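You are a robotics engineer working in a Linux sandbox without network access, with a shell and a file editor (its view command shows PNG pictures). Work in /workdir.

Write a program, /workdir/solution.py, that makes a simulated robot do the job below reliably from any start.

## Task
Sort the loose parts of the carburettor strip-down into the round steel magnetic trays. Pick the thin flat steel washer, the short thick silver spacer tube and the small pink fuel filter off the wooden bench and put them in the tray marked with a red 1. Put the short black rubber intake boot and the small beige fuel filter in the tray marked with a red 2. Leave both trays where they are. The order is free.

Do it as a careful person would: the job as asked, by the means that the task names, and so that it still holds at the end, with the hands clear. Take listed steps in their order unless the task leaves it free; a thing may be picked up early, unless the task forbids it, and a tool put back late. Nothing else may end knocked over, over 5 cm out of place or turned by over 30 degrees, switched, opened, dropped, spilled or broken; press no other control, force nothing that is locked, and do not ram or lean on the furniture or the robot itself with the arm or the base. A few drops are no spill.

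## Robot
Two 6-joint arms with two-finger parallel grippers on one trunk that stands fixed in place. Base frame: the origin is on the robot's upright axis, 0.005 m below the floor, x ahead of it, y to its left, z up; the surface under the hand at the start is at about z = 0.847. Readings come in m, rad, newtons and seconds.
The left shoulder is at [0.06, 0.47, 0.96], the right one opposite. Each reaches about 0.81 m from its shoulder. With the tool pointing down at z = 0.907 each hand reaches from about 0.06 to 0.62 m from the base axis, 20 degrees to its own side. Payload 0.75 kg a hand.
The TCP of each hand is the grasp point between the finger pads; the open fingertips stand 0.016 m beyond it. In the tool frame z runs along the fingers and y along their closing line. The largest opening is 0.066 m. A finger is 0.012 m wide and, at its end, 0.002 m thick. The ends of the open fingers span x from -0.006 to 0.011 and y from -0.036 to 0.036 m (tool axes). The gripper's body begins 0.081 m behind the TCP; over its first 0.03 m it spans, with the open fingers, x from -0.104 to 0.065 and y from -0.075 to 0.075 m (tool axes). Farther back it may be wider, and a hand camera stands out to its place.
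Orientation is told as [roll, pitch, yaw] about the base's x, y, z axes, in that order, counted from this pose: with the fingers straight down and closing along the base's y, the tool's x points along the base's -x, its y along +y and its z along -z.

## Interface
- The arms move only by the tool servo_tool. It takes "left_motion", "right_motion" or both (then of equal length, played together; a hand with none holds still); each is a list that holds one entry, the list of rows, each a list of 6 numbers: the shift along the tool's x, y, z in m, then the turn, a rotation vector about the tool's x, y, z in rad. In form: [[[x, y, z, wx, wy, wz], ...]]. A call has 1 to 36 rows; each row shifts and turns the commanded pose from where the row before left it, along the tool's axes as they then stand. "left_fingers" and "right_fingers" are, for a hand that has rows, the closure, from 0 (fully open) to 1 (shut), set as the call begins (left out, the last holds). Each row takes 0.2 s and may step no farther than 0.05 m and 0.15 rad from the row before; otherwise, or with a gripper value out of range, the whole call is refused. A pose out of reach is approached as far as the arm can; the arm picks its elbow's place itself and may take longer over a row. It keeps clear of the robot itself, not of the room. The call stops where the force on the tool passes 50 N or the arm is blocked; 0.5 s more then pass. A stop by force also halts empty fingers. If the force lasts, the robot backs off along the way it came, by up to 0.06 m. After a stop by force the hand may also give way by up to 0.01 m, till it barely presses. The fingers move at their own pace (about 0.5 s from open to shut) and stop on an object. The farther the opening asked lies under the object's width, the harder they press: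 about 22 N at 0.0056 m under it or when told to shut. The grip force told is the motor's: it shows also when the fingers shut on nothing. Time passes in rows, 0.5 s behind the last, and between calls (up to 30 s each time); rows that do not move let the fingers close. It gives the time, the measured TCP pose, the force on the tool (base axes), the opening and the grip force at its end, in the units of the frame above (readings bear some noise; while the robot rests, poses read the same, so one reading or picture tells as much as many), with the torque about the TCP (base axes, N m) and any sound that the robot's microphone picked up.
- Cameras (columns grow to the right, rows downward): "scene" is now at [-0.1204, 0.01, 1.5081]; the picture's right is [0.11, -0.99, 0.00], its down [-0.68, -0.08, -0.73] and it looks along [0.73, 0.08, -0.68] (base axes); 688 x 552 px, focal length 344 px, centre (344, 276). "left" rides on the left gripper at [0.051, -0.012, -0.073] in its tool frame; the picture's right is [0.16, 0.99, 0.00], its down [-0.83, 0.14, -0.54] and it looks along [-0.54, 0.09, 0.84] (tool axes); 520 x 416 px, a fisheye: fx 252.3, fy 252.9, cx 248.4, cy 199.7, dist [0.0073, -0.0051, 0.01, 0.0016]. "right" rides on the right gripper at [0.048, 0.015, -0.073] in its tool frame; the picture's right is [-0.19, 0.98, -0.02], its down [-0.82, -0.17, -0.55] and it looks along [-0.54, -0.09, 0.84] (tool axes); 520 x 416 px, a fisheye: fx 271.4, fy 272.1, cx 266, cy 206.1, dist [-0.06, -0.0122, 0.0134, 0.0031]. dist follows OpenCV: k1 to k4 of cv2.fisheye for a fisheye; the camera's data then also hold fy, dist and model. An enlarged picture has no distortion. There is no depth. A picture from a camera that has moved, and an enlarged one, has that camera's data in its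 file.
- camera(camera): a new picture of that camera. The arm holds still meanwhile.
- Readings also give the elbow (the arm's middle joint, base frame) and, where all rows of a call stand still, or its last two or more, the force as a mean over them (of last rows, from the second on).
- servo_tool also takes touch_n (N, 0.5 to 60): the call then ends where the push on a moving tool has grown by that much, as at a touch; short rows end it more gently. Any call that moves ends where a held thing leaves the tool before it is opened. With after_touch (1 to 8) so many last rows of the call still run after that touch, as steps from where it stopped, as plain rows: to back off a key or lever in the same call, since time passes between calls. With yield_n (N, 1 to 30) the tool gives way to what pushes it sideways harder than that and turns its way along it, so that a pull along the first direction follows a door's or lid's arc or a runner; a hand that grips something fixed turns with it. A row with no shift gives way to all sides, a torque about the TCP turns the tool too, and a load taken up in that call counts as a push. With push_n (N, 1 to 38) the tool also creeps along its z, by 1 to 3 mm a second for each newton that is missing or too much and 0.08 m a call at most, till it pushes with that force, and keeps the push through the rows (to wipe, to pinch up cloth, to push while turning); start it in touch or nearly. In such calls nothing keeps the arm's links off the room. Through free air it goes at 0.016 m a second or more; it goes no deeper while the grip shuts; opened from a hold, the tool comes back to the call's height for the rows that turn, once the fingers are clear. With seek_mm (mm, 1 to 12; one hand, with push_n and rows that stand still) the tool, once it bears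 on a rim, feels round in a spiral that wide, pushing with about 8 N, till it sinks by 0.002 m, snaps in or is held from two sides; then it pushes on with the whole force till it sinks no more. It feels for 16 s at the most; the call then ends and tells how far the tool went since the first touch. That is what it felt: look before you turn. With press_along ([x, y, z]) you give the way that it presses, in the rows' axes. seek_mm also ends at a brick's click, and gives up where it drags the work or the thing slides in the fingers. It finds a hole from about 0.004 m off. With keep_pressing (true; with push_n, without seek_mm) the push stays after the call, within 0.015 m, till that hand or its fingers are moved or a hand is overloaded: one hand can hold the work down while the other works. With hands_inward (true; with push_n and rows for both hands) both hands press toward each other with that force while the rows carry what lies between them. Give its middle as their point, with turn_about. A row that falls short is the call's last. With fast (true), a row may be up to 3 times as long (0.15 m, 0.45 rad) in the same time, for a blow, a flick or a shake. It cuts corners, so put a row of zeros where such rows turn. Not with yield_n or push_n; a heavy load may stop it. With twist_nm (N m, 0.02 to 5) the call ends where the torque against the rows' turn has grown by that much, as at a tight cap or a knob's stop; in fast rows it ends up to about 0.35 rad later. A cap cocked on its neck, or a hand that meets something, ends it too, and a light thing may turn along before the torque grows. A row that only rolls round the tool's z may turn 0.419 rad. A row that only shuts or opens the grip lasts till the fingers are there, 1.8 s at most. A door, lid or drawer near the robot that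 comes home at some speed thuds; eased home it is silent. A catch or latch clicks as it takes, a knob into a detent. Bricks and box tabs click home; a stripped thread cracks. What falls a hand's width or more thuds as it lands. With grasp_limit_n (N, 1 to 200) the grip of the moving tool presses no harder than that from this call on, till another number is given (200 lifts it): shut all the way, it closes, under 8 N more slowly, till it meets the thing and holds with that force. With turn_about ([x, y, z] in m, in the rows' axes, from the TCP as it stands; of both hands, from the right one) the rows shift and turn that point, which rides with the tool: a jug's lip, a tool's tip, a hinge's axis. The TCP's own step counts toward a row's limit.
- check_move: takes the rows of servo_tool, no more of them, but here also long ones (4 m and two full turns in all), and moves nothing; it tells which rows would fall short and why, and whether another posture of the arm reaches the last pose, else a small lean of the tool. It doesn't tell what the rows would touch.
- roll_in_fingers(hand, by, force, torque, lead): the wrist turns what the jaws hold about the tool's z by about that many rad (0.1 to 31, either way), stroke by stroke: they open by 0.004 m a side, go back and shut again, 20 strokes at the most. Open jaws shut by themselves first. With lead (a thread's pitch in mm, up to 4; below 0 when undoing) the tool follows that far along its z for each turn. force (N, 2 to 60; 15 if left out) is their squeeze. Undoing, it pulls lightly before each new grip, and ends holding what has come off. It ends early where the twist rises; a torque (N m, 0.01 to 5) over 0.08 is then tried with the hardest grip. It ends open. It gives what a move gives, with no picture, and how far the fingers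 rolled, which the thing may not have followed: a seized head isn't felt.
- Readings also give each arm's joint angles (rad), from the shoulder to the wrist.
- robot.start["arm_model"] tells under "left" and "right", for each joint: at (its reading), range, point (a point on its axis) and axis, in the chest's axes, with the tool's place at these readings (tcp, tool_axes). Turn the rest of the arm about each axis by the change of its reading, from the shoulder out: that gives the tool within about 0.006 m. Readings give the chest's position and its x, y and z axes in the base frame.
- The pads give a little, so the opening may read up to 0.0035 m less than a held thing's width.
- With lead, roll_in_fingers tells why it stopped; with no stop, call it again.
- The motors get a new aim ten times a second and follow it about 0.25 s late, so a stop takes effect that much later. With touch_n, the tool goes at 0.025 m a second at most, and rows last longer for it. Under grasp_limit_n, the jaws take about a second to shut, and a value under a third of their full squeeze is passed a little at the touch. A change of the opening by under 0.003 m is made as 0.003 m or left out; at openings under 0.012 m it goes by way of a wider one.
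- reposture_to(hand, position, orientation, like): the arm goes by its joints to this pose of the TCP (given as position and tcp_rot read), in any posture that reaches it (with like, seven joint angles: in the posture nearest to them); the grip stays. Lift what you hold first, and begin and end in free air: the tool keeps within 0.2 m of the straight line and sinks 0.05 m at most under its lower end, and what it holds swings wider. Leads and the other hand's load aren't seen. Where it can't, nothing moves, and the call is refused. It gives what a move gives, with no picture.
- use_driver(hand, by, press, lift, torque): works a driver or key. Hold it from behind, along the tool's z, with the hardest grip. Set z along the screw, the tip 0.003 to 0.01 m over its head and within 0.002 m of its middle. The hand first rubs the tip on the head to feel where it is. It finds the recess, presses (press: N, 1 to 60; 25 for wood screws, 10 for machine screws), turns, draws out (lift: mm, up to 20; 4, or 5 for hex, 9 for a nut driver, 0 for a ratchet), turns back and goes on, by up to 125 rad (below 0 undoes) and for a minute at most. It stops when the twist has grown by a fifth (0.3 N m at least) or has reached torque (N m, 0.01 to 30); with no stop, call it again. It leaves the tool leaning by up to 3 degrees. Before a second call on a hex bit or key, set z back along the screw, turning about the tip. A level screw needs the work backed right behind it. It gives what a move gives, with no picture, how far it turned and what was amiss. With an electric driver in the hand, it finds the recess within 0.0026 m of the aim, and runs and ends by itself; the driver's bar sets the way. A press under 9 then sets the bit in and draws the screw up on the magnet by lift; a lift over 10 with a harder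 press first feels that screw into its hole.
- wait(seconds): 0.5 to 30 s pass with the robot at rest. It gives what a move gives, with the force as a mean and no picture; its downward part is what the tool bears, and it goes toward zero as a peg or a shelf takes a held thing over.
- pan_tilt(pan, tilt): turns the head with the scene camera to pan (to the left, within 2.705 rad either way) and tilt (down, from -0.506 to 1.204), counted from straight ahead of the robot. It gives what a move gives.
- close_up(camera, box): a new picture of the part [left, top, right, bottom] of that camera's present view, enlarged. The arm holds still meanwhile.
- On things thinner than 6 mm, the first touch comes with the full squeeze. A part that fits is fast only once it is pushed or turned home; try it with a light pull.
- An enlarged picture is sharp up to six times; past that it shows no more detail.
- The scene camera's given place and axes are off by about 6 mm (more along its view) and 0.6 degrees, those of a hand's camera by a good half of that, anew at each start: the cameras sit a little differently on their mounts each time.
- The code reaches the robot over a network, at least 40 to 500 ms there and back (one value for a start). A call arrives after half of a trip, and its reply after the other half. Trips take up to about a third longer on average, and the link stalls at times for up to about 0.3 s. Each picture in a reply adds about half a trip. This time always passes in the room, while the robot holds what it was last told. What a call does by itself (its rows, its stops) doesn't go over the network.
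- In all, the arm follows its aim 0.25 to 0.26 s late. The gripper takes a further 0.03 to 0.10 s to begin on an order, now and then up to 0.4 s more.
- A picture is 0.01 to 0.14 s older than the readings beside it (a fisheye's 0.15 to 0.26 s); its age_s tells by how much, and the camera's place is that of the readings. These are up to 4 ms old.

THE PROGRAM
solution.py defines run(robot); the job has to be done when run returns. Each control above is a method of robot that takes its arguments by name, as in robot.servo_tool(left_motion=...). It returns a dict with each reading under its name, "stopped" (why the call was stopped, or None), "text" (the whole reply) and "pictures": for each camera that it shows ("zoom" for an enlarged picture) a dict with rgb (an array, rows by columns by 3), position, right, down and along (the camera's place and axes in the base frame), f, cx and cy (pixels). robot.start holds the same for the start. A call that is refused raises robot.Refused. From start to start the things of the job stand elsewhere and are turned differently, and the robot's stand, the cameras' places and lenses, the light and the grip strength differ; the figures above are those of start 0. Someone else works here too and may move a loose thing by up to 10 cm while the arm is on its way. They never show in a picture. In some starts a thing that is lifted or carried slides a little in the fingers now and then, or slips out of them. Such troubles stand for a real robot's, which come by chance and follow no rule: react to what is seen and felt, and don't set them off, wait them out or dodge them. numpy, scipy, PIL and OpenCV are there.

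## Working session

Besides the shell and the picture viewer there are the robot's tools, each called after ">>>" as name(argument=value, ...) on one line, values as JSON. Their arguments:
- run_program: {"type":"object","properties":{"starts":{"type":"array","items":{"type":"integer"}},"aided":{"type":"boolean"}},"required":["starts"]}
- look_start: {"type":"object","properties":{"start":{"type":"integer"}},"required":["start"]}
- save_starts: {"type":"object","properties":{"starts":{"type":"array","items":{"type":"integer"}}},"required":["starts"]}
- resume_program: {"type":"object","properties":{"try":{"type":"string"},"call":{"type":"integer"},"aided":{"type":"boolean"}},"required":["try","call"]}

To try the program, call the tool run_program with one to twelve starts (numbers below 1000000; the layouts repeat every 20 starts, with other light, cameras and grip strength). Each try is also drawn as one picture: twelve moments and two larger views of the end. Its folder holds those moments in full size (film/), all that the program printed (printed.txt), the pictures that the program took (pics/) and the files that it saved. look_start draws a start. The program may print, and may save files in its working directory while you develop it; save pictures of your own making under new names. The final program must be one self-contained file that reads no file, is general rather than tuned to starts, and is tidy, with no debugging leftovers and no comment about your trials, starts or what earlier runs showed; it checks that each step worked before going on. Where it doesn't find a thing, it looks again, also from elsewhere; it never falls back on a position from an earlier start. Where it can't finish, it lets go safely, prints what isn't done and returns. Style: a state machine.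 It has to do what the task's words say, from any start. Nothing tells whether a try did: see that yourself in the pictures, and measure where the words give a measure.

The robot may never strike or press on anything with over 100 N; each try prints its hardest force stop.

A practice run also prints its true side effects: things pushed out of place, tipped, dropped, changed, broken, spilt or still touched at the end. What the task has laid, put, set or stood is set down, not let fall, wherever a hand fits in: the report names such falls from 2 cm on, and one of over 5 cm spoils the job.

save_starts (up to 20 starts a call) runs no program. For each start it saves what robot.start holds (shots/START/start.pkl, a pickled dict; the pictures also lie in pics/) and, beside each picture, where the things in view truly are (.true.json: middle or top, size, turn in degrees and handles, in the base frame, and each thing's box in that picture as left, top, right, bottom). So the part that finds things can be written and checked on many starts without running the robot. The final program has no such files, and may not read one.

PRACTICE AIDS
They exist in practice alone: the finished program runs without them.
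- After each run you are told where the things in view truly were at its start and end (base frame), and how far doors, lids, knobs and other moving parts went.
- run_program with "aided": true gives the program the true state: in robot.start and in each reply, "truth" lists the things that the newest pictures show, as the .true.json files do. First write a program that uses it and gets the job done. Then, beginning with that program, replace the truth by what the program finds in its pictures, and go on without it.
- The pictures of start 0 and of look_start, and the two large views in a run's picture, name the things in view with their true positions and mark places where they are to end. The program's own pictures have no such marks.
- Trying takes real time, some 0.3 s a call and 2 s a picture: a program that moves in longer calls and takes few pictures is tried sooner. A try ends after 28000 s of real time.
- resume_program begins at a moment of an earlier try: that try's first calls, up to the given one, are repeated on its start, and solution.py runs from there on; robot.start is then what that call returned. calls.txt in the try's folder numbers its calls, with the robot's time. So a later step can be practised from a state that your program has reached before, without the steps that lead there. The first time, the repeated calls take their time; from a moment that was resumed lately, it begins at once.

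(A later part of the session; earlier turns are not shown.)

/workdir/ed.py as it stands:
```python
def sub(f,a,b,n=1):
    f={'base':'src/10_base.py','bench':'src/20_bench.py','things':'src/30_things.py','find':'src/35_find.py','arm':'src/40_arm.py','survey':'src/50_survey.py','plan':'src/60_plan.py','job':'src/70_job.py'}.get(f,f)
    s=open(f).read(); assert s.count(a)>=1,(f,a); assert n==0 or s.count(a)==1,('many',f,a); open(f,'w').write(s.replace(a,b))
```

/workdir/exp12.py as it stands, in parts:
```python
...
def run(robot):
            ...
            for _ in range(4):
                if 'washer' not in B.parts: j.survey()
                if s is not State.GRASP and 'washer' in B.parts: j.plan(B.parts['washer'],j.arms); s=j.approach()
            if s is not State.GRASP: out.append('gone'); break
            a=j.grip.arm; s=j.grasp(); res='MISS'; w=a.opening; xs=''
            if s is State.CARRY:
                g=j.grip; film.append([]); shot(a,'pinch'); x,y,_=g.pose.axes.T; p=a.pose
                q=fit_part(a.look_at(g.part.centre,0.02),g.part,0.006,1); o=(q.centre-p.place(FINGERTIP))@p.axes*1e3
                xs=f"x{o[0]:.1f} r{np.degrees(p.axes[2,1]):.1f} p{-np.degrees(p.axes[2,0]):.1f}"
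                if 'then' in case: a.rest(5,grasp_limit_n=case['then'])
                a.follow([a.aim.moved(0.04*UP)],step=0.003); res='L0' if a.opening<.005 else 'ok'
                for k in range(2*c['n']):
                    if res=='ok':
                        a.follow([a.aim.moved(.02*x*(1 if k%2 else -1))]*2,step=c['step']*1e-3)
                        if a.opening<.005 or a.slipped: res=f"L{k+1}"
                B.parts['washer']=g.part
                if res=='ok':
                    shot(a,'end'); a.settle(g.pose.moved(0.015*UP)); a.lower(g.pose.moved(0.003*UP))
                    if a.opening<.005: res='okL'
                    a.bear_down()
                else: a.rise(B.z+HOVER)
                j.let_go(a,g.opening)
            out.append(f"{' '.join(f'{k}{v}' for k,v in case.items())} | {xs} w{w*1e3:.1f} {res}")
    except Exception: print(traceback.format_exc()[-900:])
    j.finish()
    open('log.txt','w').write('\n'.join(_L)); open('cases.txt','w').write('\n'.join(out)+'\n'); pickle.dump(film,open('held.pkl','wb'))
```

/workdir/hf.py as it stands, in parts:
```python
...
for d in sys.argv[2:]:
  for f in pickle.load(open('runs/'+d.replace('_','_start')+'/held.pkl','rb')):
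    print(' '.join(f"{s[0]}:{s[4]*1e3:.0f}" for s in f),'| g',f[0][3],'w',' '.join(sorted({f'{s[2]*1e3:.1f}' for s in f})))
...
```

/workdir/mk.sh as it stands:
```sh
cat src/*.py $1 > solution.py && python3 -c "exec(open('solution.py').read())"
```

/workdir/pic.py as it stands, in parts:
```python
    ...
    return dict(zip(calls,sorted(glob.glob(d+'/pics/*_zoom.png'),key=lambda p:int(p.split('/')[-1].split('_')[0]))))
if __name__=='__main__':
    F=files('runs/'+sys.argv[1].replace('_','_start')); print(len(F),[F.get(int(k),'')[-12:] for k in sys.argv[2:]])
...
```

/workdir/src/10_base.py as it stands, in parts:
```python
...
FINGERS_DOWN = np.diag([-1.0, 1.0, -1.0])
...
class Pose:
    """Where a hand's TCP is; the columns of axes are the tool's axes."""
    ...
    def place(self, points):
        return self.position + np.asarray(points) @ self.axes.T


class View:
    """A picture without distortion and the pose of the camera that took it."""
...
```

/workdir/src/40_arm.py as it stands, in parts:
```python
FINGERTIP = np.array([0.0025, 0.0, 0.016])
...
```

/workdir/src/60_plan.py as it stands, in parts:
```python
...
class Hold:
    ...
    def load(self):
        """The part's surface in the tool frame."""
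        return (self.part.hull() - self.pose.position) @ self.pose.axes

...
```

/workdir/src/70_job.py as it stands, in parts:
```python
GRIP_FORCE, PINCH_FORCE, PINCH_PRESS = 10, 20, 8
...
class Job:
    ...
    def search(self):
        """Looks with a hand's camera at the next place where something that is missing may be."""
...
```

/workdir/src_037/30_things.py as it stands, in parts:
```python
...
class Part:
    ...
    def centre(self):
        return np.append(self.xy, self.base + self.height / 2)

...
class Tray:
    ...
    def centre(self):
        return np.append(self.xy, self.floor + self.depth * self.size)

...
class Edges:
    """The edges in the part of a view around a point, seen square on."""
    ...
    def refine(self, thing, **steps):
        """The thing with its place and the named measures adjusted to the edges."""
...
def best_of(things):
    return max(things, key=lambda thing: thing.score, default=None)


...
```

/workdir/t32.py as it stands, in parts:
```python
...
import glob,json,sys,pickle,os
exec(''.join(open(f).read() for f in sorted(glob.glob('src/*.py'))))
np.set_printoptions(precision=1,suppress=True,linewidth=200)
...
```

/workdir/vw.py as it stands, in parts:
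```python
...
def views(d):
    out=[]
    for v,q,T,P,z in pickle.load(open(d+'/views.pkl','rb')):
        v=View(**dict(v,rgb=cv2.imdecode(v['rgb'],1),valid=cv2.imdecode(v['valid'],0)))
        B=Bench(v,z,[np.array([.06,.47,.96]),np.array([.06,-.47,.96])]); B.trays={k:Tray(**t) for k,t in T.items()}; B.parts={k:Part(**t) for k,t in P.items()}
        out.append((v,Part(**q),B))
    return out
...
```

>>> run_program(starts=[74,49], aided=true)

```text
start 74: the program ran to its end; ended at 918 s after 736 calls; force stops 0; side effects: none; picture: runs/046_start74/film.png
truly, at the start (base frame, m): steel washer middle [0.514, 0.187, 0.836], turned -132.0 degrees; magnetic tray 1 top [0.392, 0.152, 0.846], turned 27.0 degrees; intake boot middle [0.548, -0.09, 0.853], turned 161.0 degrees; magnetic tray 2 top [0.567, 0.029, 0.846], turned -89.0 degrees; spacer middle [0.392, 0.39, 0.846], turned -168.0 degrees; fuel filter middle [0.621, 0.302, 0.845], turned 57.0 degrees; fuel filter middle [0.581, -0.166, 0.845], turned 167.0 degrees; magnetic tray middle [0.392, 0.152, 0.852], turned 27.0 degrees; magnetic tray middle [0.567, 0.029, 0.851], turned -89.0 degrees; jet spanner middle [0.566, 0.214, 0.837], turned -24.0 degrees
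truly, at the end (base frame, m): steel washer middle [0.541, 0.15, 0.836], turned -146.0 degrees; magnetic tray 1 top [0.392, 0.152, 0.846], turned 27.0 degrees; intake boot middle [0.548, -0.09, 0.853], turned 161.0 degrees; magnetic tray 2 top [0.567, 0.029, 0.846], turned -89.0 degrees; spacer middle [0.392, 0.39, 0.846], turned -168.0 degrees; fuel filter middle [0.621, 0.302, 0.845], turned 57.0 degrees; fuel filter middle [0.581, -0.166, 0.845], turned 167.0 degrees; magnetic tray middle [0.392, 0.152, 0.852], turned 27.0 degrees; jet spanner middle [0.566, 0.214, 0.837], turned -24.0 degrees; magnetic tray middle [0.567, 0.029, 0.851], turned -89.0 degrees; measuring jug middle [0.594, -0.392, 0.907], turned -86.0 degrees; grease brush middle [0.721, 0.092, 0.839], turned -1.0 degrees; brass brush middle [0.75, 0.183, 0.846], turned -4.0 degrees; flat screwdriver middle [0.811, 0.286, 0.847], turned 179.0 degrees; cross-head screwdriver middle [0.802, 0.347, 0.847], turned -176.0 degrees
truly, parts that move: choke lever turns from 0 (shut) to 72 (open) degrees: -0 at the start, -0 to -0 on the way, -0 at the end; throttle lever turns from 0 (shut) to 55 (open) degrees: -0 at the start, -0 to -0 on the way, -0 at the end; fourth drain screw turns from 0 (shut) to 360 (open) degrees: 0 at the start, 0 to 0 on the way, 0 at the end; third drain screw turns from 0 (shut) to 360 (open) degrees: 0 at the start, 0 to 0 on the way, 0 at the end

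start 49: the program ran to its end; ended at 921 s after 699 calls; force stops 0; side effects: none; picture: runs/046_start49/film.png
truly, at the start (base frame, m): steel washer middle [0.303, 0.151, 0.874], turned -4.0 degrees; magnetic tray 1 top [0.465, 0.07, 0.884], turned -85.0 degrees; intake boot middle [0.446, -0.067, 0.892], turned 28.0 degrees; magnetic tray 2 top [0.583, -0.046, 0.884], turned -85.0 degrees; spacer middle [0.483, 0.25, 0.885], turned -140.0 degrees; fuel filter middle [0.413, 0.294, 0.884], turned 112.0 degrees; fuel filter middle [0.431, -0.282, 0.884], turned 145.0 degrees; magnetic tray middle [0.465, 0.07, 0.891], turned -85.0 degrees; magnetic tray middle [0.583, -0.046, 0.889], turned -85.0 degrees; jet spanner middle [0.624, 0.224, 0.875], turned -20.0 degrees; brass brush middle [0.641, 0.128, 0.884], turned -10.0 degrees
truly, at the end (base frame, m): steel washer middle [0.305, 0.1, 0.874], turned -78.0 degrees; magnetic tray 1 top [0.465, 0.07, 0.884], turned -85.0 degrees; intake boot middle [0.446, -0.067, 0.892], turned 28.0 degrees; magnetic tray 2 top [0.583, -0.046, 0.884], turned -85.0 degrees; spacer middle [0.483, 0.25, 0.885], turned -140.0 degrees; fuel filter middle [0.413, 0.294, 0.884], turned 112.0 degrees; fuel filter middle [0.431, -0.282, 0.884], turned 145.0 degrees; magnetic tray middle [0.465, 0.07, 0.891], turned -85.0 degrees; magnetic tray middle [0.583, -0.046, 0.889], turned -85.0 degrees; measuring jug middle [0.699, -0.545, 0.941], turned -94.0 degrees; jet spanner middle [0.624, 0.224, 0.875], turned -20.0 degrees; brass brush middle [0.641, 0.128, 0.884], turned -10.0 degrees
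truly, parts that move: choke lever turns from 0 (shut) to 72 (open) degrees: -0 at the start, -0 to -0 on the way, -0 at the end; throttle lever turns from 0 (shut) to 55 (open) degrees: -0 at the start, -0 to -0 on the way, -0 at the end; fourth drain screw turns from 0 (shut) to 360 (open) degrees: 0 at the start, 0 to 0 on the way, 0 at the end; third drain screw turns from 0 (shut) to 360 (open) degrees: 0 at the start, 0 to 0 on the way, 0 at the end
```

```bash
cd /workdir && paste runs/046_start74/cases.txt <(cut -d'|' -f2 runs/046_start49/cases.txt) | column -t -s$'\t|'
```

```text
bash: column: command not found
```

```bash
cd /workdir && cat > cs.py <<'E'
import sys,glob,itertools
F=[open(f).read().splitlines() for f in sorted(glob.glob(f'runs/{sys.argv[1]}_*/cases.txt'))]
print(sorted(glob.glob(f'runs/{sys.argv[1]}_*')))
for r in itertools.zip_longest(*F,fillvalue='|'): print(f"{max(x.split('|')[0] for x in r):24}",*[f"{x.split('|')[-1]:30}" for x in r])
E
python3 cs.py 046
```

```text
['runs/046_start49', 'runs/046_start74']
force20 x1                x6.1 r-0.2 p0.6 w15.4 ok       x3.2 r-0.2 p0.0 w14.9 ok     
force200 x1               x10.3 r-0.2 p0.4 w15.1 ok      x7.4 r-0.0 p0.4 w14.6 ok     
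force20 x-1.5             x5.9 r-0.0 p0.4 w15.4 L2       x3.1 r-0.2 p0.0 w14.9 L2     
force200 x-1.5            x4.9 r-0.2 p0.3 w15.1 L0       x3.6 r-0.1 p0.5 w14.6 ok     
force20 x-4               x0.3 r-0.4 p0.2 w15.4 L0       x1.4 r-0.0 p0.3 w14.9 L2     
force200 x-4              x3.5 r0.1 p-0.0 w15.1 L2       x3.5 r-0.0 p0.2 w14.4 L14    
step4                     x6.0 r-0.0 p0.3 w15.4 L3       x9.2 r-0.0 p1.2 w14.6 L0     
step4 force200            x8.9 r0.2 p0.0 w15.1 okL       x12.9 r-0.1 p0.5 w14.6 ok    
force200 press20          x13.2 r-0.0 p1.3 w15.1 L9      x12.1 r-0.4 p4.8 w14.4 ok    
then4                     x5.8 r-0.2 p0.4 w15.4 ok       x9.7 r-0.1 p1.0 w14.6 L0     
force20 x1                x8.1 r-0.2 p0.5 w15.4 L0       x10.3 r-0.2 p0.9 w14.9 L0    
force200 x1               x3.9 r-0.3 p0.1 w15.1 L8       x5.3 r-0.1 p0.3 w14.6 ok     
force20 x-1.5             x4.1 r-0.2 p-0.1 w15.4 L5      x5.3 r-0.0 p0.5 w14.9 L2     
force200 x-1.5            x4.4 r-0.3 p0.3 w15.1 L2       x1.6 r-0.1 p-0.1 w14.6 ok    
force20 x-4               x1.2 r-0.2 p0.1 w15.4 ok       x3.2 r-0.0 p0.8 w14.6 L2     
force200 x-4              x2.9 r-0.1 p0.5 w15.1 ok       x1.9 r-0.2 p0.7 w14.4 ok     
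step4                     x6.7 r-0.3 p0.4 w15.4 L5       x8.8 r-0.2 p0.3 w14.9 L0     
step4 force200            x8.6 r-0.2 p0.0 w15.1 ok       x7.7 r-0.1 p0.4 w14.6 L2     
force200 press20          x9.2 r-0.3 p1.3 w15.1 ok       x3.7 r-0.2 p2.8 w14.4 ok     
then4                     x8.6 r-0.0 p0.6 w15.4 ok       x7.2 r0.0 p0.5 w14.6 L0      
```

```bash
cd /workdir && cat > hx.py <<'E'
import glob,sys,pickle
exec(''.join(open(f).read() for f in sorted(glob.glob('src/*.py'))))
def wx(s):
    pose=Pose(-FINGERS_DOWN@FINGERTIP,FINGERS_DOWN)
    v=View(cv2.imdecode(s[6],1),s[7],s[8]@pose.axes.T,pose.place(s[9]))
    g=Part('washer',np.zeros(2),0.,True); g=replace(g,size=(s[2]+.0018)/.018)
    e=Edges(v,g.centre,.03,.0002); q=best_of(e.refine(p,size=.02) for p in e.search([g],.008))
    return (q.centre@FINGERS_DOWN)*1e3,q.score,q.radius*2e3
if __name__=='__main__':
  for d in sorted(glob.glob(f'runs/{sys.argv[1]}_*')):
    L=[l for l in open(d+'/cases.txt').read().splitlines() if 'MISS' not in l]; print(d)
    for l,f in zip(L,pickle.load(open(d+'/held.pkl','rb'))):
        print(f"{l.split('|')[0]:18}{l.split()[-1]:4}",' -> '.join('x%.2f y%.2f s%.2f d%.2f'%(o[0],o[1],sc,D) for o,sc,D in map(wx,f)))
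E
python3 hx.py 046
```

```text
runs/046_start49
force20 x1        ok   x5.28 y0.07 s0.71 d17.31 -> x5.11 y0.09 s0.78 d17.45
force200 x1       ok   x2.49 y0.06 s0.66 d17.29 -> x2.44 y0.03 s0.71 d17.30
force20 x-1.5     L2   x-0.95 y-0.05 s0.61 d17.25
force200 x-1.5    L0   x-1.78 y-0.10 s0.66 d17.27
force20 x-4       L0   x-4.62 y0.09 s0.64 d17.25
force200 x-4      L2   x-2.42 y-0.02 s0.65 d17.23
step4             L3   x1.27 y0.12 s0.64 d17.30
step4 force200    okL  x1.75 y0.22 s0.65 d17.34 -> x1.77 y0.23 s0.71 d17.24
force200 press20  L9   x2.91 y0.10 s0.66 d17.33
then4             ok   x0.70 y0.20 s0.62 d17.38 -> x0.64 y0.15 s0.69 d17.26
force20 x1        L0   x2.22 y0.20 s0.65 d17.23
force200 x1       L8   x3.45 y0.15 s0.67 d17.42
force20 x-1.5     L5   x0.92 y0.03 s0.62 d17.30
force200 x-1.5    L2   x-1.51 y-0.03 s0.65 d17.21
force20 x-4       ok   x-4.36 y-0.06 s0.65 d17.19 -> x-4.30 y-0.19 s0.67 d17.71
force200 x-4      ok   x-7.16 y0.18 s0.68 d17.08 -> x-7.08 y0.17 s0.68 d17.18
step4             L5   x5.79 y0.14 s0.70 d17.40
step4 force200    ok   x2.36 y0.28 s0.63 d17.01 -> x2.44 y0.03 s0.72 d17.32
force200 press20  ok   x1.69 y0.21 s0.67 d16.95 -> x1.67 y0.20 s0.70 d17.09
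then4             ok   x1.44 y-0.01 s0.65 d17.08 -> x1.23 y0.07 s0.72 d17.22
runs/046_start74
force20 x1        ok   x-0.66 y0.02 s0.68 d16.82 -> x-0.67 y-0.17 s0.66 d16.91
force200 x1       ok   x0.86 y0.12 s0.67 d16.90 -> x0.66 y0.28 s0.67 d16.45
force20 x-1.5     L2   x-1.42 y0.05 s0.68 d16.93
force200 x-1.5    ok   x-2.28 y0.27 s0.71 d16.48 -> x-2.24 y0.28 s0.69 d16.52
force20 x-4       L2   x-4.34 y0.19 s0.71 d16.53
force200 x-4      L14  x-3.70 y0.26 s0.65 d16.29
step4             L0   x2.92 y0.10 s0.73 d16.64
step4 force200    ok   x1.56 y0.19 s0.70 d16.84 -> x1.51 y0.12 s0.70 d16.60
force200 press20  ok   x7.12 y0.12 s0.77 d16.43 -> x7.30 y0.17 s0.79 d16.89
then4             L0   x3.47 y0.04 s0.71 d16.58
force20 x1        L0   x1.93 y-0.00 s0.71 d16.68
force200 x1       ok   x1.01 y0.07 s0.70 d16.95 -> x0.97 y-0.00 s0.66 d16.83
force20 x-1.5     L2   x-1.26 y-0.04 s0.67 d16.92
force200 x-1.5    ok   x-1.29 y-0.12 s0.66 d16.75 -> x-1.36 y0.14 s0.71 d16.27
force20 x-4       L2   x-3.35 y0.13 s0.65 d16.83
force200 x-4      ok   x-3.68 y0.05 s0.64 d16.35 -> x-3.84 y0.36 s0.65 d16.56
step4             L0   x1.72 y0.06 s0.70 d16.74
step4 force200    L2   x1.77 y0.01 s0.68 d16.58
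force200 press20  ok   x4.68 y0.07 s0.74 d16.73 -> x4.73 y0.10 s0.76 d16.81
then4             L0   x2.71 y0.07 s0.72 d16.49
```

```bash
cd /workdir; cat > cases.py <<'E'
CASES=[dict(force=60),dict(force=28),dict(force=60,press=3),dict(force=60,roll=1),dict(force=60,roll=-1),dict(force=60,press=14)]*4
CASES=[dict(c,n=5) for c in CASES]
E
sed -i 's/w{w\*1e3:.1f} {res}/w{w*1e3:.1f} g{film[-1][0][3] if film else 0:.0f} {res}/; s/xs=f"x{o\[0\]:.1f} r/xs=f"r/' exp12.py; sh mk.sh "overlay.py exp12.py cases.py"
```

```text
(no output)
```

>>> run_program(starts=[74,54,69], aided=true)

```text
start 74: the program ran to its end; ended at 993 s after 778 calls; force stops 1, the hardest at 50 N; side effects: none; picture: runs/047_start74/film.png
truly, at the start (base frame, m): steel washer middle [0.514, 0.187, 0.836], turned -132.0 degrees; magnetic tray 1 top [0.392, 0.152, 0.846], turned 27.0 degrees; intake boot middle [0.548, -0.09, 0.853], turned 161.0 degrees; magnetic tray 2 top [0.567, 0.029, 0.846], turned -89.0 degrees; spacer middle [0.392, 0.39, 0.846], turned -168.0 degrees; fuel filter middle [0.621, 0.302, 0.845], turned 57.0 degrees; fuel filter middle [0.581, -0.166, 0.845], turned 167.0 degrees; magnetic tray middle [0.392, 0.152, 0.852], turned 27.0 degrees; magnetic tray middle [0.567, 0.029, 0.851], turned -89.0 degrees; jet spanner middle [0.566, 0.214, 0.837], turned -24.0 degrees
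truly, at the end (base frame, m): steel washer middle [0.53, 0.184, 0.836], turned -114.0 degrees; magnetic tray 1 top [0.392, 0.152, 0.846], turned 27.0 degrees; intake boot middle [0.548, -0.09, 0.853], turned 161.0 degrees; magnetic tray 2 top [0.567, 0.029, 0.846], turned -89.0 degrees; spacer middle [0.392, 0.39, 0.846], turned -168.0 degrees; fuel filter middle [0.621, 0.302, 0.845], turned 57.0 degrees; fuel filter middle [0.581, -0.166, 0.845], turned 167.0 degrees; magnetic tray middle [0.392, 0.152, 0.852], turned 27.0 degrees; jet spanner middle [0.566, 0.214, 0.837], turned -24.0 degrees; magnetic tray middle [0.567, 0.029, 0.851], turned -89.0 degrees; grease brush middle [0.721, 0.092, 0.839], turned -1.0 degrees; brass brush middle [0.75, 0.183, 0.846], turned -4.0 degrees; measuring jug middle [0.594, -0.392, 0.907], turned -86.0 degrees; flat screwdriver middle [0.811, 0.286, 0.847], turned 179.0 degrees; cross-head screwdriver middle [0.802, 0.347, 0.847], turned -176.0 degrees
truly, parts that move: choke lever turns from 0 (shut) to 72 (open) degrees: -0 at the start, -0 to -0 on the way, -0 at the end; throttle lever turns from 0 (shut) to 55 (open) degrees: -0 at the start, -0 to -0 on the way, -0 at the end; fourth drain screw turns from 0 (shut) to 360 (open) degrees: 0 at the start, 0 to 0 on the way, 0 at the end; third drain screw turns from 0 (shut) to 360 (open) degrees: 0 at the start, 0 to 0 on the way, 0 at the end

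start 54: the program ran to its end; ended at 1142 s after 940 calls; force stops 0; side effects: none; picture: runs/047_start54/film.png
truly, at the start (base frame, m): steel washer middle [0.514, 0.187, 0.836], turned -132.0 degrees; magnetic tray 1 top [0.392, 0.152, 0.846], turned 27.0 degrees; intake boot middle [0.548, -0.09, 0.853], turned 161.0 degrees; magnetic tray 2 top [0.567, 0.029, 0.846], turned -89.0 degrees; spacer middle [0.392, 0.39, 0.846], turned -168.0 degrees; fuel filter middle [0.621, 0.302, 0.845], turned 57.0 degrees; fuel filter middle [0.581, -0.166, 0.845], turned 167.0 degrees; magnetic tray middle [0.392, 0.152, 0.852], turned 27.0 degrees; jet spanner middle [0.566, 0.214, 0.837], turned -24.0 degrees; magnetic tray middle [0.567, 0.029, 0.851], turned -89.0 degrees; grease brush middle [0.721, 0.092, 0.839], turned -1.0 degrees
truly, at the end (base frame, m): steel washer middle [0.555, 0.165, 0.836], turned 171.0 degrees; magnetic tray 1 top [0.392, 0.152, 0.846], turned 27.0 degrees; intake boot middle [0.548, -0.09, 0.853], turned 161.0 degrees; magnetic tray 2 top [0.567, 0.029, 0.846], turned -89.0 degrees; spacer middle [0.392, 0.39, 0.846], turned -168.0 degrees; fuel filter middle [0.621, 0.302, 0.845], turned 57.0 degrees; fuel filter middle [0.581, -0.166, 0.845], turned 167.0 degrees; magnetic tray middle [0.392, 0.152, 0.852], turned 27.0 degrees; jet spanner middle [0.566, 0.214, 0.837], turned -24.0 degrees; magnetic tray middle [0.567, 0.029, 0.851], turned -89.0 degrees; grease brush middle [0.721, 0.092, 0.839], turned -1.0 degrees; measuring jug middle [0.594, -0.392, 0.907], turned -86.0 degrees; brass brush middle [0.75, 0.183, 0.846], turned -4.0 degrees; flat screwdriver middle [0.811, 0.286, 0.847], turned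 179.0 degrees; cross-head screwdriver middle [0.802, 0.347, 0.847], turned -176.0 degrees
truly, parts that move: choke lever turns from 0 (shut) to 72 (open) degrees: -0 at the start, -0 to -0 on the way, -0 at the end; third drain screw turns from 0 (shut) to 360 (open) degrees: 0 at the start, 0 to 0 on the way, 0 at the end; throttle lever turns from 0 (shut) to 55 (open) degrees: -0 at the start, -0 to -0 on the way, -0 at the end; fourth drain screw turns from 0 (shut) to 360 (open) degrees: 0 at the start, 0 to 0 on the way, 0 at the end

start 69: the program ran to its end; ended at 1183 s after 927 calls; force stops 0; side effects: none; picture: runs/047_start69/film.png
truly, at the start (base frame, m): steel washer middle [0.303, 0.151, 0.874], turned -4.0 degrees; magnetic tray 1 top [0.465, 0.07, 0.884], turned -85.0 degrees; intake boot middle [0.446, -0.067, 0.892], turned 28.0 degrees; magnetic tray 2 top [0.583, -0.046, 0.884], turned -85.0 degrees; spacer middle [0.483, 0.25, 0.885], turned -140.0 degrees; fuel filter middle [0.413, 0.294, 0.884], turned 112.0 degrees; fuel filter middle [0.431, -0.282, 0.884], turned 145.0 degrees; magnetic tray middle [0.465, 0.07, 0.891], turned -85.0 degrees; magnetic tray middle [0.583, -0.046, 0.889], turned -85.0 degrees; jet spanner middle [0.624, 0.224, 0.875], turned -20.0 degrees; brass brush middle [0.641, 0.128, 0.884], turned -10.0 degrees; hardened old gasket middle [0.622, -0.275, 0.874]
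truly, at the end (base frame, m): steel washer middle [0.278, 0.126, 0.874], turned 10.0 degrees; magnetic tray 1 top [0.465, 0.07, 0.884], turned -85.0 degrees; intake boot middle [0.446, -0.067, 0.892], turned 28.0 degrees; magnetic tray 2 top [0.583, -0.046, 0.884], turned -85.0 degrees; spacer middle [0.483, 0.25, 0.885], turned -140.0 degrees; fuel filter middle [0.413, 0.294, 0.884], turned 112.0 degrees; fuel filter middle [0.431, -0.282, 0.884], turned 145.0 degrees; magnetic tray middle [0.465, 0.07, 0.891], turned -85.0 degrees; measuring jug middle [0.699, -0.545, 0.941], turned -94.0 degrees; magnetic tray middle [0.583, -0.046, 0.889], turned -85.0 degrees; jet spanner middle [0.624, 0.224, 0.875], turned -20.0 degrees
truly, parts that move: choke lever turns from 0 (shut) to 72 (open) degrees: -0 at the start, -0 to -0 on the way, -0 at the end; throttle lever turns from 0 (shut) to 55 (open) degrees: -0 at the start, -0 to -0 on the way, -0 at the end; third drain screw turns from 0 (shut) to 360 (open) degrees: 0 at the start, 0 to 0 on the way, 0 at the end; fourth drain screw turns from 0 (shut) to 360 (open) degrees: 0 at the start, 0 to 0 on the way, 0 at the end
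```

```bash
cd /workdir && python3 cs.py 047 | (read l; echo $l; sort -s -k1,2)
```

```text
['runs/047_start54', 'runs/047_start69', 'runs/047_start74']
force28 n5                r-0.2 p0.1 w14.9 g23 ok        r-0.2 p0.1 w16.1 g26 ok        r-0.1 p0.1 w14.9 g23 L2      
force28 n5                r-0.1 p0.1 w14.7 g23 L6        r-0.3 p0.3 w15.4 g26 ok        r-0.0 p0.4 w14.9 g24 L2      
force28 n5                r-0.1 p0.4 w14.9 g24 L1        r-0.0 p-0.0 w15.4 g26 ok       r-0.3 p1.8 w14.6 g23 L0      
force28 n5                r-0.0 p0.1 w14.9 g23 ok        r-0.4 p0.1 w15.4 g26 ok        r0.0 p0.4 w14.6 g27 L0       
force60 n5                r-0.2 p-0.1 w14.5 g33 ok       r-0.2 p0.0 w16.3 g26 ok        r-0.2 p0.8 w14.6 g33 ok      
force60 n5                r-0.1 p0.2 w14.7 g33 L6        r-0.4 p0.2 w15.4 g26 ok        r-0.1 p0.2 w14.6 g33 ok      
force60 n5                r-0.1 p0.3 w14.5 g33 ok        r-0.3 p0.3 w15.4 g26 ok        r-0.0 p-0.3 w14.6 g33 L0     
force60 n5                r-0.0 p0.2 w14.5 g33 L3        r-0.3 p0.2 w15.4 g26 ok        r-0.1 p0.6 w14.6 g33 ok      
force60 press14 n5        r-0.1 p0.8 w14.5 g33 L1        r-0.3 p0.7 w15.4 g26 ok        r-0.1 p0.6 w14.6 g32 ok      
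force60 press14 n5        r-0.1 p0.1 w14.5 g33 ok        r-0.3 p0.6 w15.4 g27 ok        r-0.1 p0.7 w14.6 g33 ok      
force60 press14 n5        r-0.1 p0.9 w14.5 g33 ok        r-0.2 p0.4 w15.4 g26 ok        r-0.3 p4.0 w14.4 g33 ok      
force60 press14 n5        r-0.1 p0.9 w14.5 g33 ok        r-0.3 p0.4 w15.4 g26 ok        r0.0 p0.5 w14.4 g33 ok       
force60 press3 n5         r-0.1 p0.2 w14.5 g33 L8        r-0.1 p0.1 w15.4 g26 ok        r-0.1 p0.5 w14.4 g33 ok      
force60 press3 n5         r0.2 p0.4 w14.5 g34 ok         r-0.1 p0.1 w15.4 g26 ok        r-0.3 p0.2 w14.6 g33 ok      
force60 press3 n5         r-0.1 p0.5 w14.5 g32 ok        r-0.3 p0.0 w15.4 g26 ok        r-0.1 p-0.0 w14.6 g33 L2     
force60 press3 n5         r-0.1 p-0.1 w14.5 g33 ok       r-0.3 p-0.1 w15.4 g26 ok       r-0.2 p-0.4 w14.6 g33 L1     
force60 roll-1 n5         r-0.7 p0.2 w14.5 g33 L2        r-1.3 p0.1 w15.4 g26 ok        r-1.0 p0.5 w14.4 g32 L0      
force60 roll-1 n5         r-1.4 p0.2 w14.7 g33 ok        r-0.7 p0.1 w15.4 g26 ok        r-0.3 p0.6 w14.4 g33 L6      
force60 roll-1 n5         r-0.9 p-0.2 w14.5 g34 L5       r-0.5 p0.1 w15.4 g26 ok        r-1.0 p1.0 w14.6 g33 L10     
force60 roll-1 n5         r-0.7 p0.4 w14.5 g33 ok        r-1.1 p0.4 w15.4 g25 ok         w33.1 g33 MISS              
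force60 roll1 n5          r0.3 p0.7 w14.5 g33 ok         r0.7 p0.3 w15.4 g26 ok         r1.0 p0.4 w14.6 g33 L0       
force60 roll1 n5          r1.1 p0.2 w14.5 g33 ok         r0.9 p0.2 w15.4 g26 ok         r1.1 p0.1 w14.6 g32 L0       
force60 roll1 n5          r0.9 p0.4 w14.7 g33 L8         r1.2 p0.2 w15.4 g26 ok         r0.6 p0.5 w14.6 g33 L0       
force60 roll1 n5          r0.9 p1.9 w14.5 g33 ok          w32.7 g26 MISS                r0.8 p1.1 w14.6 g33 L0       
```

```bash
cd /workdir && grep -B3 "passed its limit" runs/047_start74/log.txt | cut -c1-150 | head -5; python3 - <<'E'
from ed import sub
sub('job','GRIP_FORCE, PINCH_FORCE, PINCH_PRESS = 10, 20, 8','GRIP_FORCE, PINCH_FORCE, PINCH_PRESS = 10, 60, 12')
sub('job','np.radians([0, 0, 0.9, -0.9, 0.4, -0.4, 1.5, -1.5])','np.radians([0, 0, 0, 0.6, -0.6, 0, 1.2, -1.2])')
sub('job','so after two failed pinches','so after three failed pinches')
E
sh mk.sh overlay.py
```

```text
  bear [ 0.1 -0.  -0.1][ 0.  -0.4  0.1] lag[ -1.4   0.6 -10.3] F[9.1, -4.7, 12.9] roll0.8
  holding True 906.8 0.0146 33.1
== grasp -> CARRY opening 0.0146 [407MB 77s]
   text 908.5 stops so far: 1, the hardest at 50 N | stopped in row 5 (left hand): the force on the tool passed its limit at 50 N (the readings are fr
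!! stop 908.5 stopped in row 5 (left hand): the force on the tool passed its limit at 50  [-14.8, 9.8, -1.2]
```

>>> run_program(starts=[76,77,78,79,80,81])

```text
start 76: the program ran to its end; ended at 480 s after 373 calls; force stops 0; side effects: none; picture: runs/048_start76/film.png
truly, at the start (base frame, m): steel washer middle [0.43, -0.463, 0.967], turned -163.0 degrees; magnetic tray 1 top [0.384, -0.596, 0.978], turned -144.0 degrees; intake boot middle [0.155, -0.777, 0.986], turned 176.0 degrees; magnetic tray 2 top [0.422, -0.835, 0.978], turned -136.0 degrees; spacer middle [0.484, -0.52, 0.979], turned -98.0 degrees; fuel filter middle [0.66, -0.486, 0.978], turned -18.0 degrees; fuel filter middle [0.235, -0.908, 0.978], turned 175.0 degrees; magnetic tray middle [0.384, -0.596, 0.986], turned -144.0 degrees
truly, at the end (base frame, m): steel washer middle [0.403, -0.603, 0.979], turned -180.0 degrees; magnetic tray 1 top [0.384, -0.595, 0.978], turned -144.0 degrees; intake boot middle [0.405, -0.854, 0.998], turned 174.0 degrees; magnetic tray 2 top [0.422, -0.835, 0.978], turned -136.0 degrees; spacer middle [0.375, -0.617, 0.991], turned -21.0 degrees; fuel filter middle [0.371, -0.575, 0.99], turned 24.0 degrees; fuel filter middle [0.437, -0.82, 0.99], turned 151.0 degrees; magnetic tray middle [0.384, -0.595, 0.986], turned -144.0 degrees; jet spanner middle [0.576, -0.712, 0.968], turned -14.0 degrees; magnetic tray middle [0.422, -0.835, 0.984], turned -136.0 degrees
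truly, parts that move: choke lever turns from 0 (shut) to 72 (open) degrees: -0 at the start, -0 to -0 on the way, -0 at the end; caliper slider slides from 0 (shut) to 160 (open) mm: 63.8 at the start, 63.8 to 63.8 on the way, 63.8 at the end

start 77: the program ran to its end; ended at 522 s after 469 calls; force stops 0; side effects: none; picture: runs/048_start77/film.png
truly, at the start (base frame, m): magnetic tray 1 top [0.41, -0.03, 0.879], turned 138.0 degrees; intake boot middle [0.532, -0.287, 0.886], turned 157.0 degrees; magnetic tray 2 top [0.696, -0.182, 0.879], turned -6.0 degrees; spacer middle [0.53, 0.107, 0.88], turned 115.0 degrees; fuel filter middle [0.598, 0.205, 0.879], turned 88.0 degrees; fuel filter middle [0.493, -0.186, 0.879], turned 88.0 degrees; magnetic tray middle [0.41, -0.03, 0.886], turned 138.0 degrees; float bowl middle [0.577, 0.704, 0.885], turned -77.0 degrees; float bowl middle [0.593, 0.634, 0.885], turned -77.0 degrees; choke lever middle [0.62, 0.613, 0.939], turned to -0.0 degrees (shut 0.0, open 72.0); top cover middle [0.666, 0.725, 0.968], turned -77.0 degrees; carburettor bank middle [0.649, 0.61, 0.92], turned -77.0 degrees; float bowl middle [0.609, 0.564, 0.885], turned -77.0 degrees; throttle lever middle [0.667, 0.612, 0.965], turned to -0.0 degrees (shut 0.0, open 55.0); top cover middle [0.682, 0.655, 0.968], turned -77.0 degrees; top cover middle [0.698, 0.584, 0.968], turned -77.0 degrees
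truly, at the end (base frame, m): magnetic tray 1 top [0.41, -0.03, 0.879], turned 138.0 degrees; intake boot middle [0.683, -0.168, 0.897], turned 163.0 degrees; magnetic tray 2 top [0.699, -0.181, 0.879], turned -6.0 degrees; spacer middle [0.429, -0.022, 0.891], turned 111.0 degrees; fuel filter middle [0.402, -0.038, 0.889], turned 130.0 degrees; fuel filter middle [0.71, -0.205, 0.889], turned 24.0 degrees; choke lever middle [0.62, 0.613, 0.939], turned to -0.0 degrees (shut 0.0, open 72.0); float bowl middle [0.609, 0.564, 0.885], turned -77.0 degrees; float bowl middle [0.625, 0.494, 0.885], turned -77.0 degrees; float bowl middle [0.593, 0.634, 0.885], turned -77.0 degrees; throttle lever middle [0.667, 0.612, 0.965], turned to -0.0 degrees (shut 0.0, open 55.0); carburettor bank middle [0.649, 0.61, 0.92], turned -77.0 degrees; top cover middle [0.698, 0.584, 0.968], turned -77.0 degrees; float bowl middle [0.577, 0.704, 0.885], turned -77.0 degrees; top cover middle [0.682, 0.655, 0.968], turned -77.0 degrees; top cover middle [0.666, 0.725, 0.968], turned -77.0 degrees
truly, parts that move: choke lever turns from 0 (shut) to 72 (open) degrees: -0 at the start, -0 to -0 on the way, -0 at the end; throttle lever turns from 0 (shut) to 55 (open) degrees: -0 at the start, -0 to -0 on the way, -0 at the end; second drain screw turns from 0 (shut) to 360 (open) degrees: -0 at the start, -0 to -0 on the way, -0 at the end; third drain screw turns from 0 (shut) to 360 (open) degrees: 0 at the start, 0 to 0 on the way, 0 at the end; fourth drain screw turns from 0 (shut) to 360 (open) degrees: 0 at the start, 0 to 0 on the way, 0 at the end; first drain screw turns from 0 (shut) to 360 (open) degrees: 0 at the start, 0 to 0 on the way, 0 at the end; caliper slider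 slides from 0 (shut) to 144 (open) mm: 57.5 at the start, 57.5 to 57.5 on the way, 57.5 at the end
  cal right [0. 0. 0.] 0.0;   cal right [0. 0. 0.] 0.0; tray missed 2; release boot -> SURVEY

start 78: the program ran to its end; ended at 474 s after 402 calls; force stops 0; side effects: none; picture: runs/048_start78/film.png
truly, at the start (base frame, m): magnetic tray 1 top [0.376, -0.023, 0.956], turned -160.0 degrees; intake boot middle [0.408, -0.285, 0.964], turned -157.0 degrees; magnetic tray 2 top [0.583, -0.101, 0.956], turned -87.0 degrees; spacer middle [0.546, 0.329, 0.957], turned 6.0 degrees; fuel filter middle [0.533, 0.18, 0.956], turned 99.0 degrees; fuel filter middle [0.556, -0.232, 0.956], turned 130.0 degrees; magnetic tray middle [0.376, -0.023, 0.964], turned -160.0 degrees; choke lever middle [0.585, 0.697, 1.022], turned to -0.0 degrees (shut 0.0, open 72.0); float bowl middle [0.556, 0.721, 0.962], turned -79.0 degrees; float bowl middle [0.541, 0.799, 0.962], turned -79.0 degrees; float bowl middle [0.571, 0.643, 0.962], turned -79.0 degrees; magnetic tray middle [0.583, -0.101, 0.961], turned -87.0 degrees; carburettor bank middle [0.617, 0.692, 1.002], turned -79.0 degrees; float bowl middle [0.586, 0.565, 0.962], turned -79.0 degrees; throttle lever middle [0.637, 0.693, 1.051], turned to -0.0 degrees (shut 0.0, open 55.0); top cover middle [0.655, 0.74, 1.054], turned -79.0 degrees
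truly, at the end (base frame, m): magnetic tray 1 top [0.376, -0.022, 0.956], turned -160.0 degrees; intake boot middle [0.568, -0.08, 0.976], turned -149.0 degrees; magnetic tray 2 top [0.584, -0.101, 0.956], turned -87.0 degrees; spacer middle [0.39, -0.01, 0.969], turned -73.0 degrees; fuel filter middle [0.365, -0.039, 0.967], turned 138.0 degrees; fuel filter middle [0.595, -0.11, 0.967], turned -154.0 degrees; float bowl middle [0.586, 0.565, 0.962], turned -79.0 degrees; float bowl middle [0.571, 0.643, 0.962], turned -79.0 degrees; choke lever middle [0.585, 0.697, 1.022], turned to -0.0 degrees (shut 0.0, open 72.0); hardened old gasket middle [0.635, -0.412, 0.945]; top cover middle [0.686, 0.584, 1.054], turned -79.0 degrees; float bowl middle [0.556, 0.721, 0.962], turned -79.0 degrees; carburettor bank middle [0.617, 0.692, 1.002], turned -79.0 degrees; throttle lever middle [0.637, 0.693, 1.051], turned to -0.0 degrees (shut 0.0, open 55.0); top cover middle [0.67, 0.662, 1.054], turned -79.0 degrees; measuring jug middle [0.697, -0.661, 1.026], turned -75.0 degrees
truly, parts that move: choke lever turns from 0 (shut) to 72 (open) degrees: -0 at the start, -0 to -0 on the way, -0 at the end; throttle lever turns from 0 (shut) to 55 (open) degrees: -0 at the start, -0 to -0 on the way, -0 at the end; third drain screw turns from 0 (shut) to 360 (open) degrees: 0 at the start, 0 to 0 on the way, 0 at the end; fourth drain screw turns from 0 (shut) to 360 (open) degrees: 0 at the start, 0 to 0 on the way, 0 at the end; second drain screw turns from 0 (shut) to 360 (open) degrees: -0 at the start, -0 to -0 on the way, -0 at the end; first drain screw turns from 0 (shut) to 360 (open) degrees: 0 at the start, 0 to 0 on the way, 0 at the end
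noloc beige (0.05,); noloc boot (0.05,)

start 79: the program ran to its end; ended at 582 s after 376 calls; force stops 0; side effects: none; picture: runs/048_start79/film.png
truly, at the start (base frame, m): steel washer middle [0.471, 0.358, 0.842], turned 8.0 degrees; magnetic tray 1 top [0.459, 0.153, 0.852], turned -90.0 degrees; intake boot middle [0.413, 0.003, 0.859], turned 103.0 degrees; magnetic tray 2 top [0.566, -0.026, 0.852], turned -145.0 degrees; spacer middle [0.36, 0.38, 0.853], turned 106.0 degrees; fuel filter middle [0.402, 0.324, 0.852], turned -158.0 degrees; fuel filter middle [0.525, -0.167, 0.852], turned 8.0 degrees; magnetic tray middle [0.459, 0.153, 0.859], turned -90.0 degrees; magnetic tray middle [0.566, -0.026, 0.857], turned -145.0 degrees; jet spanner middle [0.579, 0.284, 0.843], turned 7.0 degrees
truly, at the end (base frame, m): steel washer middle [0.448, 0.165, 0.853], turned -17.0 degrees; magnetic tray 1 top [0.459, 0.153, 0.852], turned -90.0 degrees; intake boot middle [0.57, -0.042, 0.87], turned 88.0 degrees; magnetic tray 2 top [0.566, -0.025, 0.852], turned -145.0 degrees; spacer middle [0.44, 0.138, 0.863], turned 126.0 degrees; fuel filter middle [0.477, 0.156, 0.862], turned 96.0 degrees; fuel filter middle [0.554, -0.011, 0.862], turned 42.0 degrees; measuring jug middle [0.648, -0.46, 0.904], turned -167.0 degrees; float bowl middle [0.595, 0.615, 0.858], turned -82.0 degrees; jet spanner middle [0.579, 0.284, 0.843], turned 7.0 degrees; float bowl middle [0.586, 0.684, 0.858], turned -82.0 degrees; choke lever middle [0.6, 0.73, 0.91], turned to -0.0 degrees (shut 0.0, open 72.0); magnetic tray middle [0.459, 0.153, 0.859], turned -90.0 degrees; throttle lever middle [0.646, 0.725, 0.935], turned to -0.0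 degrees (shut 0.0, open 55.0)
truly, parts that move: choke lever turns from 0 (shut) to 72 (open) degrees: -0 at the start, -0 to -0 on the way, -0 at the end; throttle lever turns from 0 (shut) to 55 (open) degrees: -0 at the start, -0 to -0 on the way, -0 at the end; third drain screw turns from 0 (shut) to 360 (open) degrees: 0 at the start, 0 to 0 on the way, 0 at the end; fourth drain screw turns from 0 (shut) to 360 (open) degrees: 0 at the start, 0 to 0 on the way, 0 at the end; caliper slider slides from 0 (shut) to 139 (open) mm: 55.5 at the start, 55.5 to 55.5 on the way, 55.5 at the end

start 80: the program ran to its end; ended at 439 s after 376 calls; force stops 0; side effects: none; picture: runs/048_start80/film.png
truly, at the start (base frame, m): steel washer middle [0.568, 0.244, 0.848], turned -68.0 degrees; magnetic tray 1 top [0.464, 0.071, 0.858], turned -95.0 degrees; intake boot middle [0.418, -0.076, 0.865], turned -40.0 degrees; magnetic tray 2 top [0.582, -0.176, 0.858], turned 85.0 degrees; spacer middle [0.616, 0.205, 0.859], turned -134.0 degrees; fuel filter middle [0.445, 0.254, 0.858], turned 48.0 degrees; fuel filter middle [0.379, -0.154, 0.858], turned -150.0 degrees; magnetic tray middle [0.464, 0.071, 0.865], turned -95.0 degrees; magnetic tray middle [0.582, -0.176, 0.863], turned 85.0 degrees; jet spanner middle [0.65, 0.091, 0.849], turned -1.0 degrees; brass brush middle [0.652, 0.043, 0.859], turned -4.0 degrees
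truly, at the end (base frame, m): steel washer middle [0.45, 0.086, 0.859], turned -87.0 degrees; magnetic tray 1 top [0.461, 0.073, 0.858], turned -94.0 degrees; intake boot middle [0.57, -0.156, 0.876], turned -60.0 degrees; magnetic tray 2 top [0.583, -0.175, 0.858], turned 85.0 degrees; spacer middle [0.469, 0.1, 0.869], turned 166.0 degrees; fuel filter middle [0.453, 0.06, 0.868], turned -30.0 degrees; fuel filter middle [0.59, -0.2, 0.868], turned -166.0 degrees; measuring jug middle [0.554, -0.499, 0.915], turned -166.0 degrees; hardened old gasket middle [0.585, -0.346, 0.848]; float bowl middle [0.643, 0.525, 0.864], turned -87.0 degrees; choke lever middle [0.659, 0.641, 0.916], turned to -0.0 degrees (shut 0.0, open 72.0); float bowl middle [0.639, 0.596, 0.864], turned -87.0 degrees; throttle lever middle [0.704, 0.631, 0.942], turned to -0.0 degrees (shut 0.0, open 55.0); carburettor bank middle [0.686, 0.633, 0.899], turned -87.0 degrees; float bowl middle [0.636, 0.666, 0.864], turned -87.0 degrees
truly, parts that move: choke lever turns from 0 (shut) to 72 (open) degrees: -0 at the start, -0 to -0 on the way, -0 at the end; throttle lever turns from 0 (shut) to 55 (open) degrees: -0 at the start, -0 to -0 on the way, -0 at the end; fourth drain screw turns from 0 (shut) to 360 (open) degrees: 0 at the start, 0 to 0 on the way, 0 at the end; caliper slider slides from 0 (shut) to 140 (open) mm: 56.2 at the start, 56.2 to 56.2 on the way, 56.2 at the end

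start 81: the program ran to its end; ended at 451 s after 352 calls; force stops 0; side effects: none; picture: runs/048_start81/film.png
truly, at the start (base frame, m): steel washer middle [0.412, 0.156, 0.848], turned -131.0 degrees; magnetic tray 1 top [0.458, 0.032, 0.858], turned -86.0 degrees; intake boot middle [0.37, -0.138, 0.865], turned 28.0 degrees; magnetic tray 2 top [0.572, -0.084, 0.858], turned -86.0 degrees; spacer middle [0.413, 0.281, 0.859], turned 107.0 degrees; fuel filter middle [0.592, 0.173, 0.858], turned -13.0 degrees; fuel filter middle [0.623, -0.216, 0.858], turned -25.0 degrees; magnetic tray middle [0.458, 0.032, 0.865], turned -86.0 degrees; jet spanner middle [0.577, 0.125, 0.849], turned -24.0 degrees; magnetic tray middle [0.572, -0.084, 0.863], turned -86.0 degrees
truly, at the end (base frame, m): steel washer middle [0.442, 0.051, 0.859], turned -114.0 degrees; magnetic tray 1 top [0.458, 0.032, 0.858], turned -86.0 degrees; intake boot middle [0.561, -0.064, 0.876], turned 18.0 degrees; magnetic tray 2 top [0.572, -0.084, 0.858], turned -86.0 degrees; spacer middle [0.476, 0.039, 0.869], turned 118.0 degrees; fuel filter middle [0.446, 0.019, 0.868], turned -47.0 degrees; fuel filter middle [0.579, -0.098, 0.868], turned 37.0 degrees; choke lever middle [0.56, 0.635, 0.917], turned to -0.0 degrees (shut 0.0, open 72.0); float bowl middle [0.563, 0.516, 0.864], turned -78.0 degrees; float bowl middle [0.548, 0.586, 0.864], turned -78.0 degrees; throttle lever middle [0.607, 0.632, 0.944], turned to -0.0 degrees (shut 0.0, open 55.0); top cover middle [0.652, 0.535, 0.946], turned -78.0 degrees; carburettor bank middle [0.588, 0.631, 0.899], turned -78.0 degrees; top cover middle [0.637, 0.605, 0.946], turned -78.0 degrees;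 float bowl middle [0.533, 0.656, 0.864], turned -78.0 degrees; float bowl middle [0.519, 0.726, 0.864], turned -78.0 degrees
truly, parts that move: choke lever turns from 0 (shut) to 72 (open) degrees: -0 at the start, -0 to -0 on the way, -0 at the end; throttle lever turns from 0 (shut) to 55 (open) degrees: -0 at the start, -0 to -0 on the way, -0 at the end; fourth drain screw turns from 0 (shut) to 360 (open) degrees: 0 at the start, 0 to 0 on the way, 0 at the end; caliper slider slides from 0 (shut) to 143 (open) mm: 57 at the start, 57 to 57 on the way, 57 at the end; third drain screw turns from 0 (shut) to 360 (open) degrees: 0 at the start, 0 to 0 on the way, 0 at the end
```

```bash
cd /workdir; for s in 76 77 78 79 80 81; do echo -n "$s:"; grep "^  tray" runs/048_start$s/log.txt | sed 's/  tray score//; s/ sight/\//; s/ size.*//' | tr '\n' ';'; echo; done; grep -B3 -A1 "tray missed" runs/048_start77/log.txt | cut -c1-150; cat > last.py <<'E'
# last.py RUN...: the last hand view of tray 1 (after the spacer) in runs made with the overlay
import sys,pickle,cv2,numpy as np
ims=[]
for d in sys.argv[1:]:
    V=pickle.load(open('runs/'+d.replace('_','_start')+'/views.pkl','rb'))
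    v=[x for x in V if x[1]['name']=='washer'][-1][0]; im=cv2.resize(cv2.imdecode(v['rgb'],1)[...,::-1],(400,400)); cv2.putText(im,d,(5,20),0,.7,(255,255,255),2); ims.append(im)
cv2.imwrite('v/b.png',np.hstack(ims))
E
python3 last.py 048_77 048_78 040_52
```

```text
76:0.49/0.53 d3;0.72/0.89 d1;0.55/0.61 d1;0.74/0.91 d1;0.45/0.47 d0;0.71/0.85 d1;0.43/0.44 d6;0.66/0.88 d4;0.47/0.51 d2;0.63/0.86 d0;
77:0.35/0.36 d1;0.65/0.86 d3;0.51/0.60 d1;0.73/0.94 d2;0.48/0.51 d2;0.69/0.92 d3;0.54/0.61 d1;0.55/0.92 d10;0.13/0.51 d27;0.40/0.38 d4;0.69/0.91 d1;
78:0.44/0.45 d0;0.65/0.86 d0;0.52/0.59 d0;0.70/0.88 d0;0.43/0.45 d1;0.64/0.89 d1;0.50/0.52 d1;0.72/0.90 d2;0.48/0.53 d2;0.63/0.91 d3;
79:0.26/0.18 d1;0.63/0.84 d0;0.32/0.29 d2;0.67/0.83 d1;0.34/0.34 d2;0.61/0.87 d2;0.51/0.61 d1;0.68/0.96 d1;0.48/0.54 d3;0.64/0.93 d7;
80:0.32/0.28 d1;0.64/0.83 d2;0.45/0.45 d1;0.70/0.88 d2;0.37/0.35 d1;0.57/0.86 d2;0.46/0.48 d3;0.69/0.91 d1;0.42/0.46 d3;0.60/0.90 d3;
81:0.29/0.28 d6;0.62/0.82 d6;0.46/0.47 d0;0.70/0.89 d0;0.47/0.51 d1;0.66/0.91 d1;0.52/0.54 d2;0.71/0.92 d3;0.44/0.47 d3;0.62/0.91 d2;
  glide True 20 lift [0 0 0 0 0 0 0 0 0 0 0 0 0 0 5 5 5 5 5 5] first [-23.7   0. ] err [ 4  5  7  4 -1  0  0  0  0 -1 -1  0  0  1 -1 -1]
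  loc [ 2.4  1.3 -0.6][-0.2  0.2 -0.4] wrist [ 2.6  1.8 -0.1]
  tray score0.13 sight0.51 d27 size1.024
!! tray missed 2
  glide True 20 lift [5 5 5 5 5 0 0 0 0 0 0 0 0 0 0 0 0 0 0 0] first [0.] err [ -2  -8 -10  -5  -1   4   1   0   0   1   1   1   1   2   1   2   2   1
```

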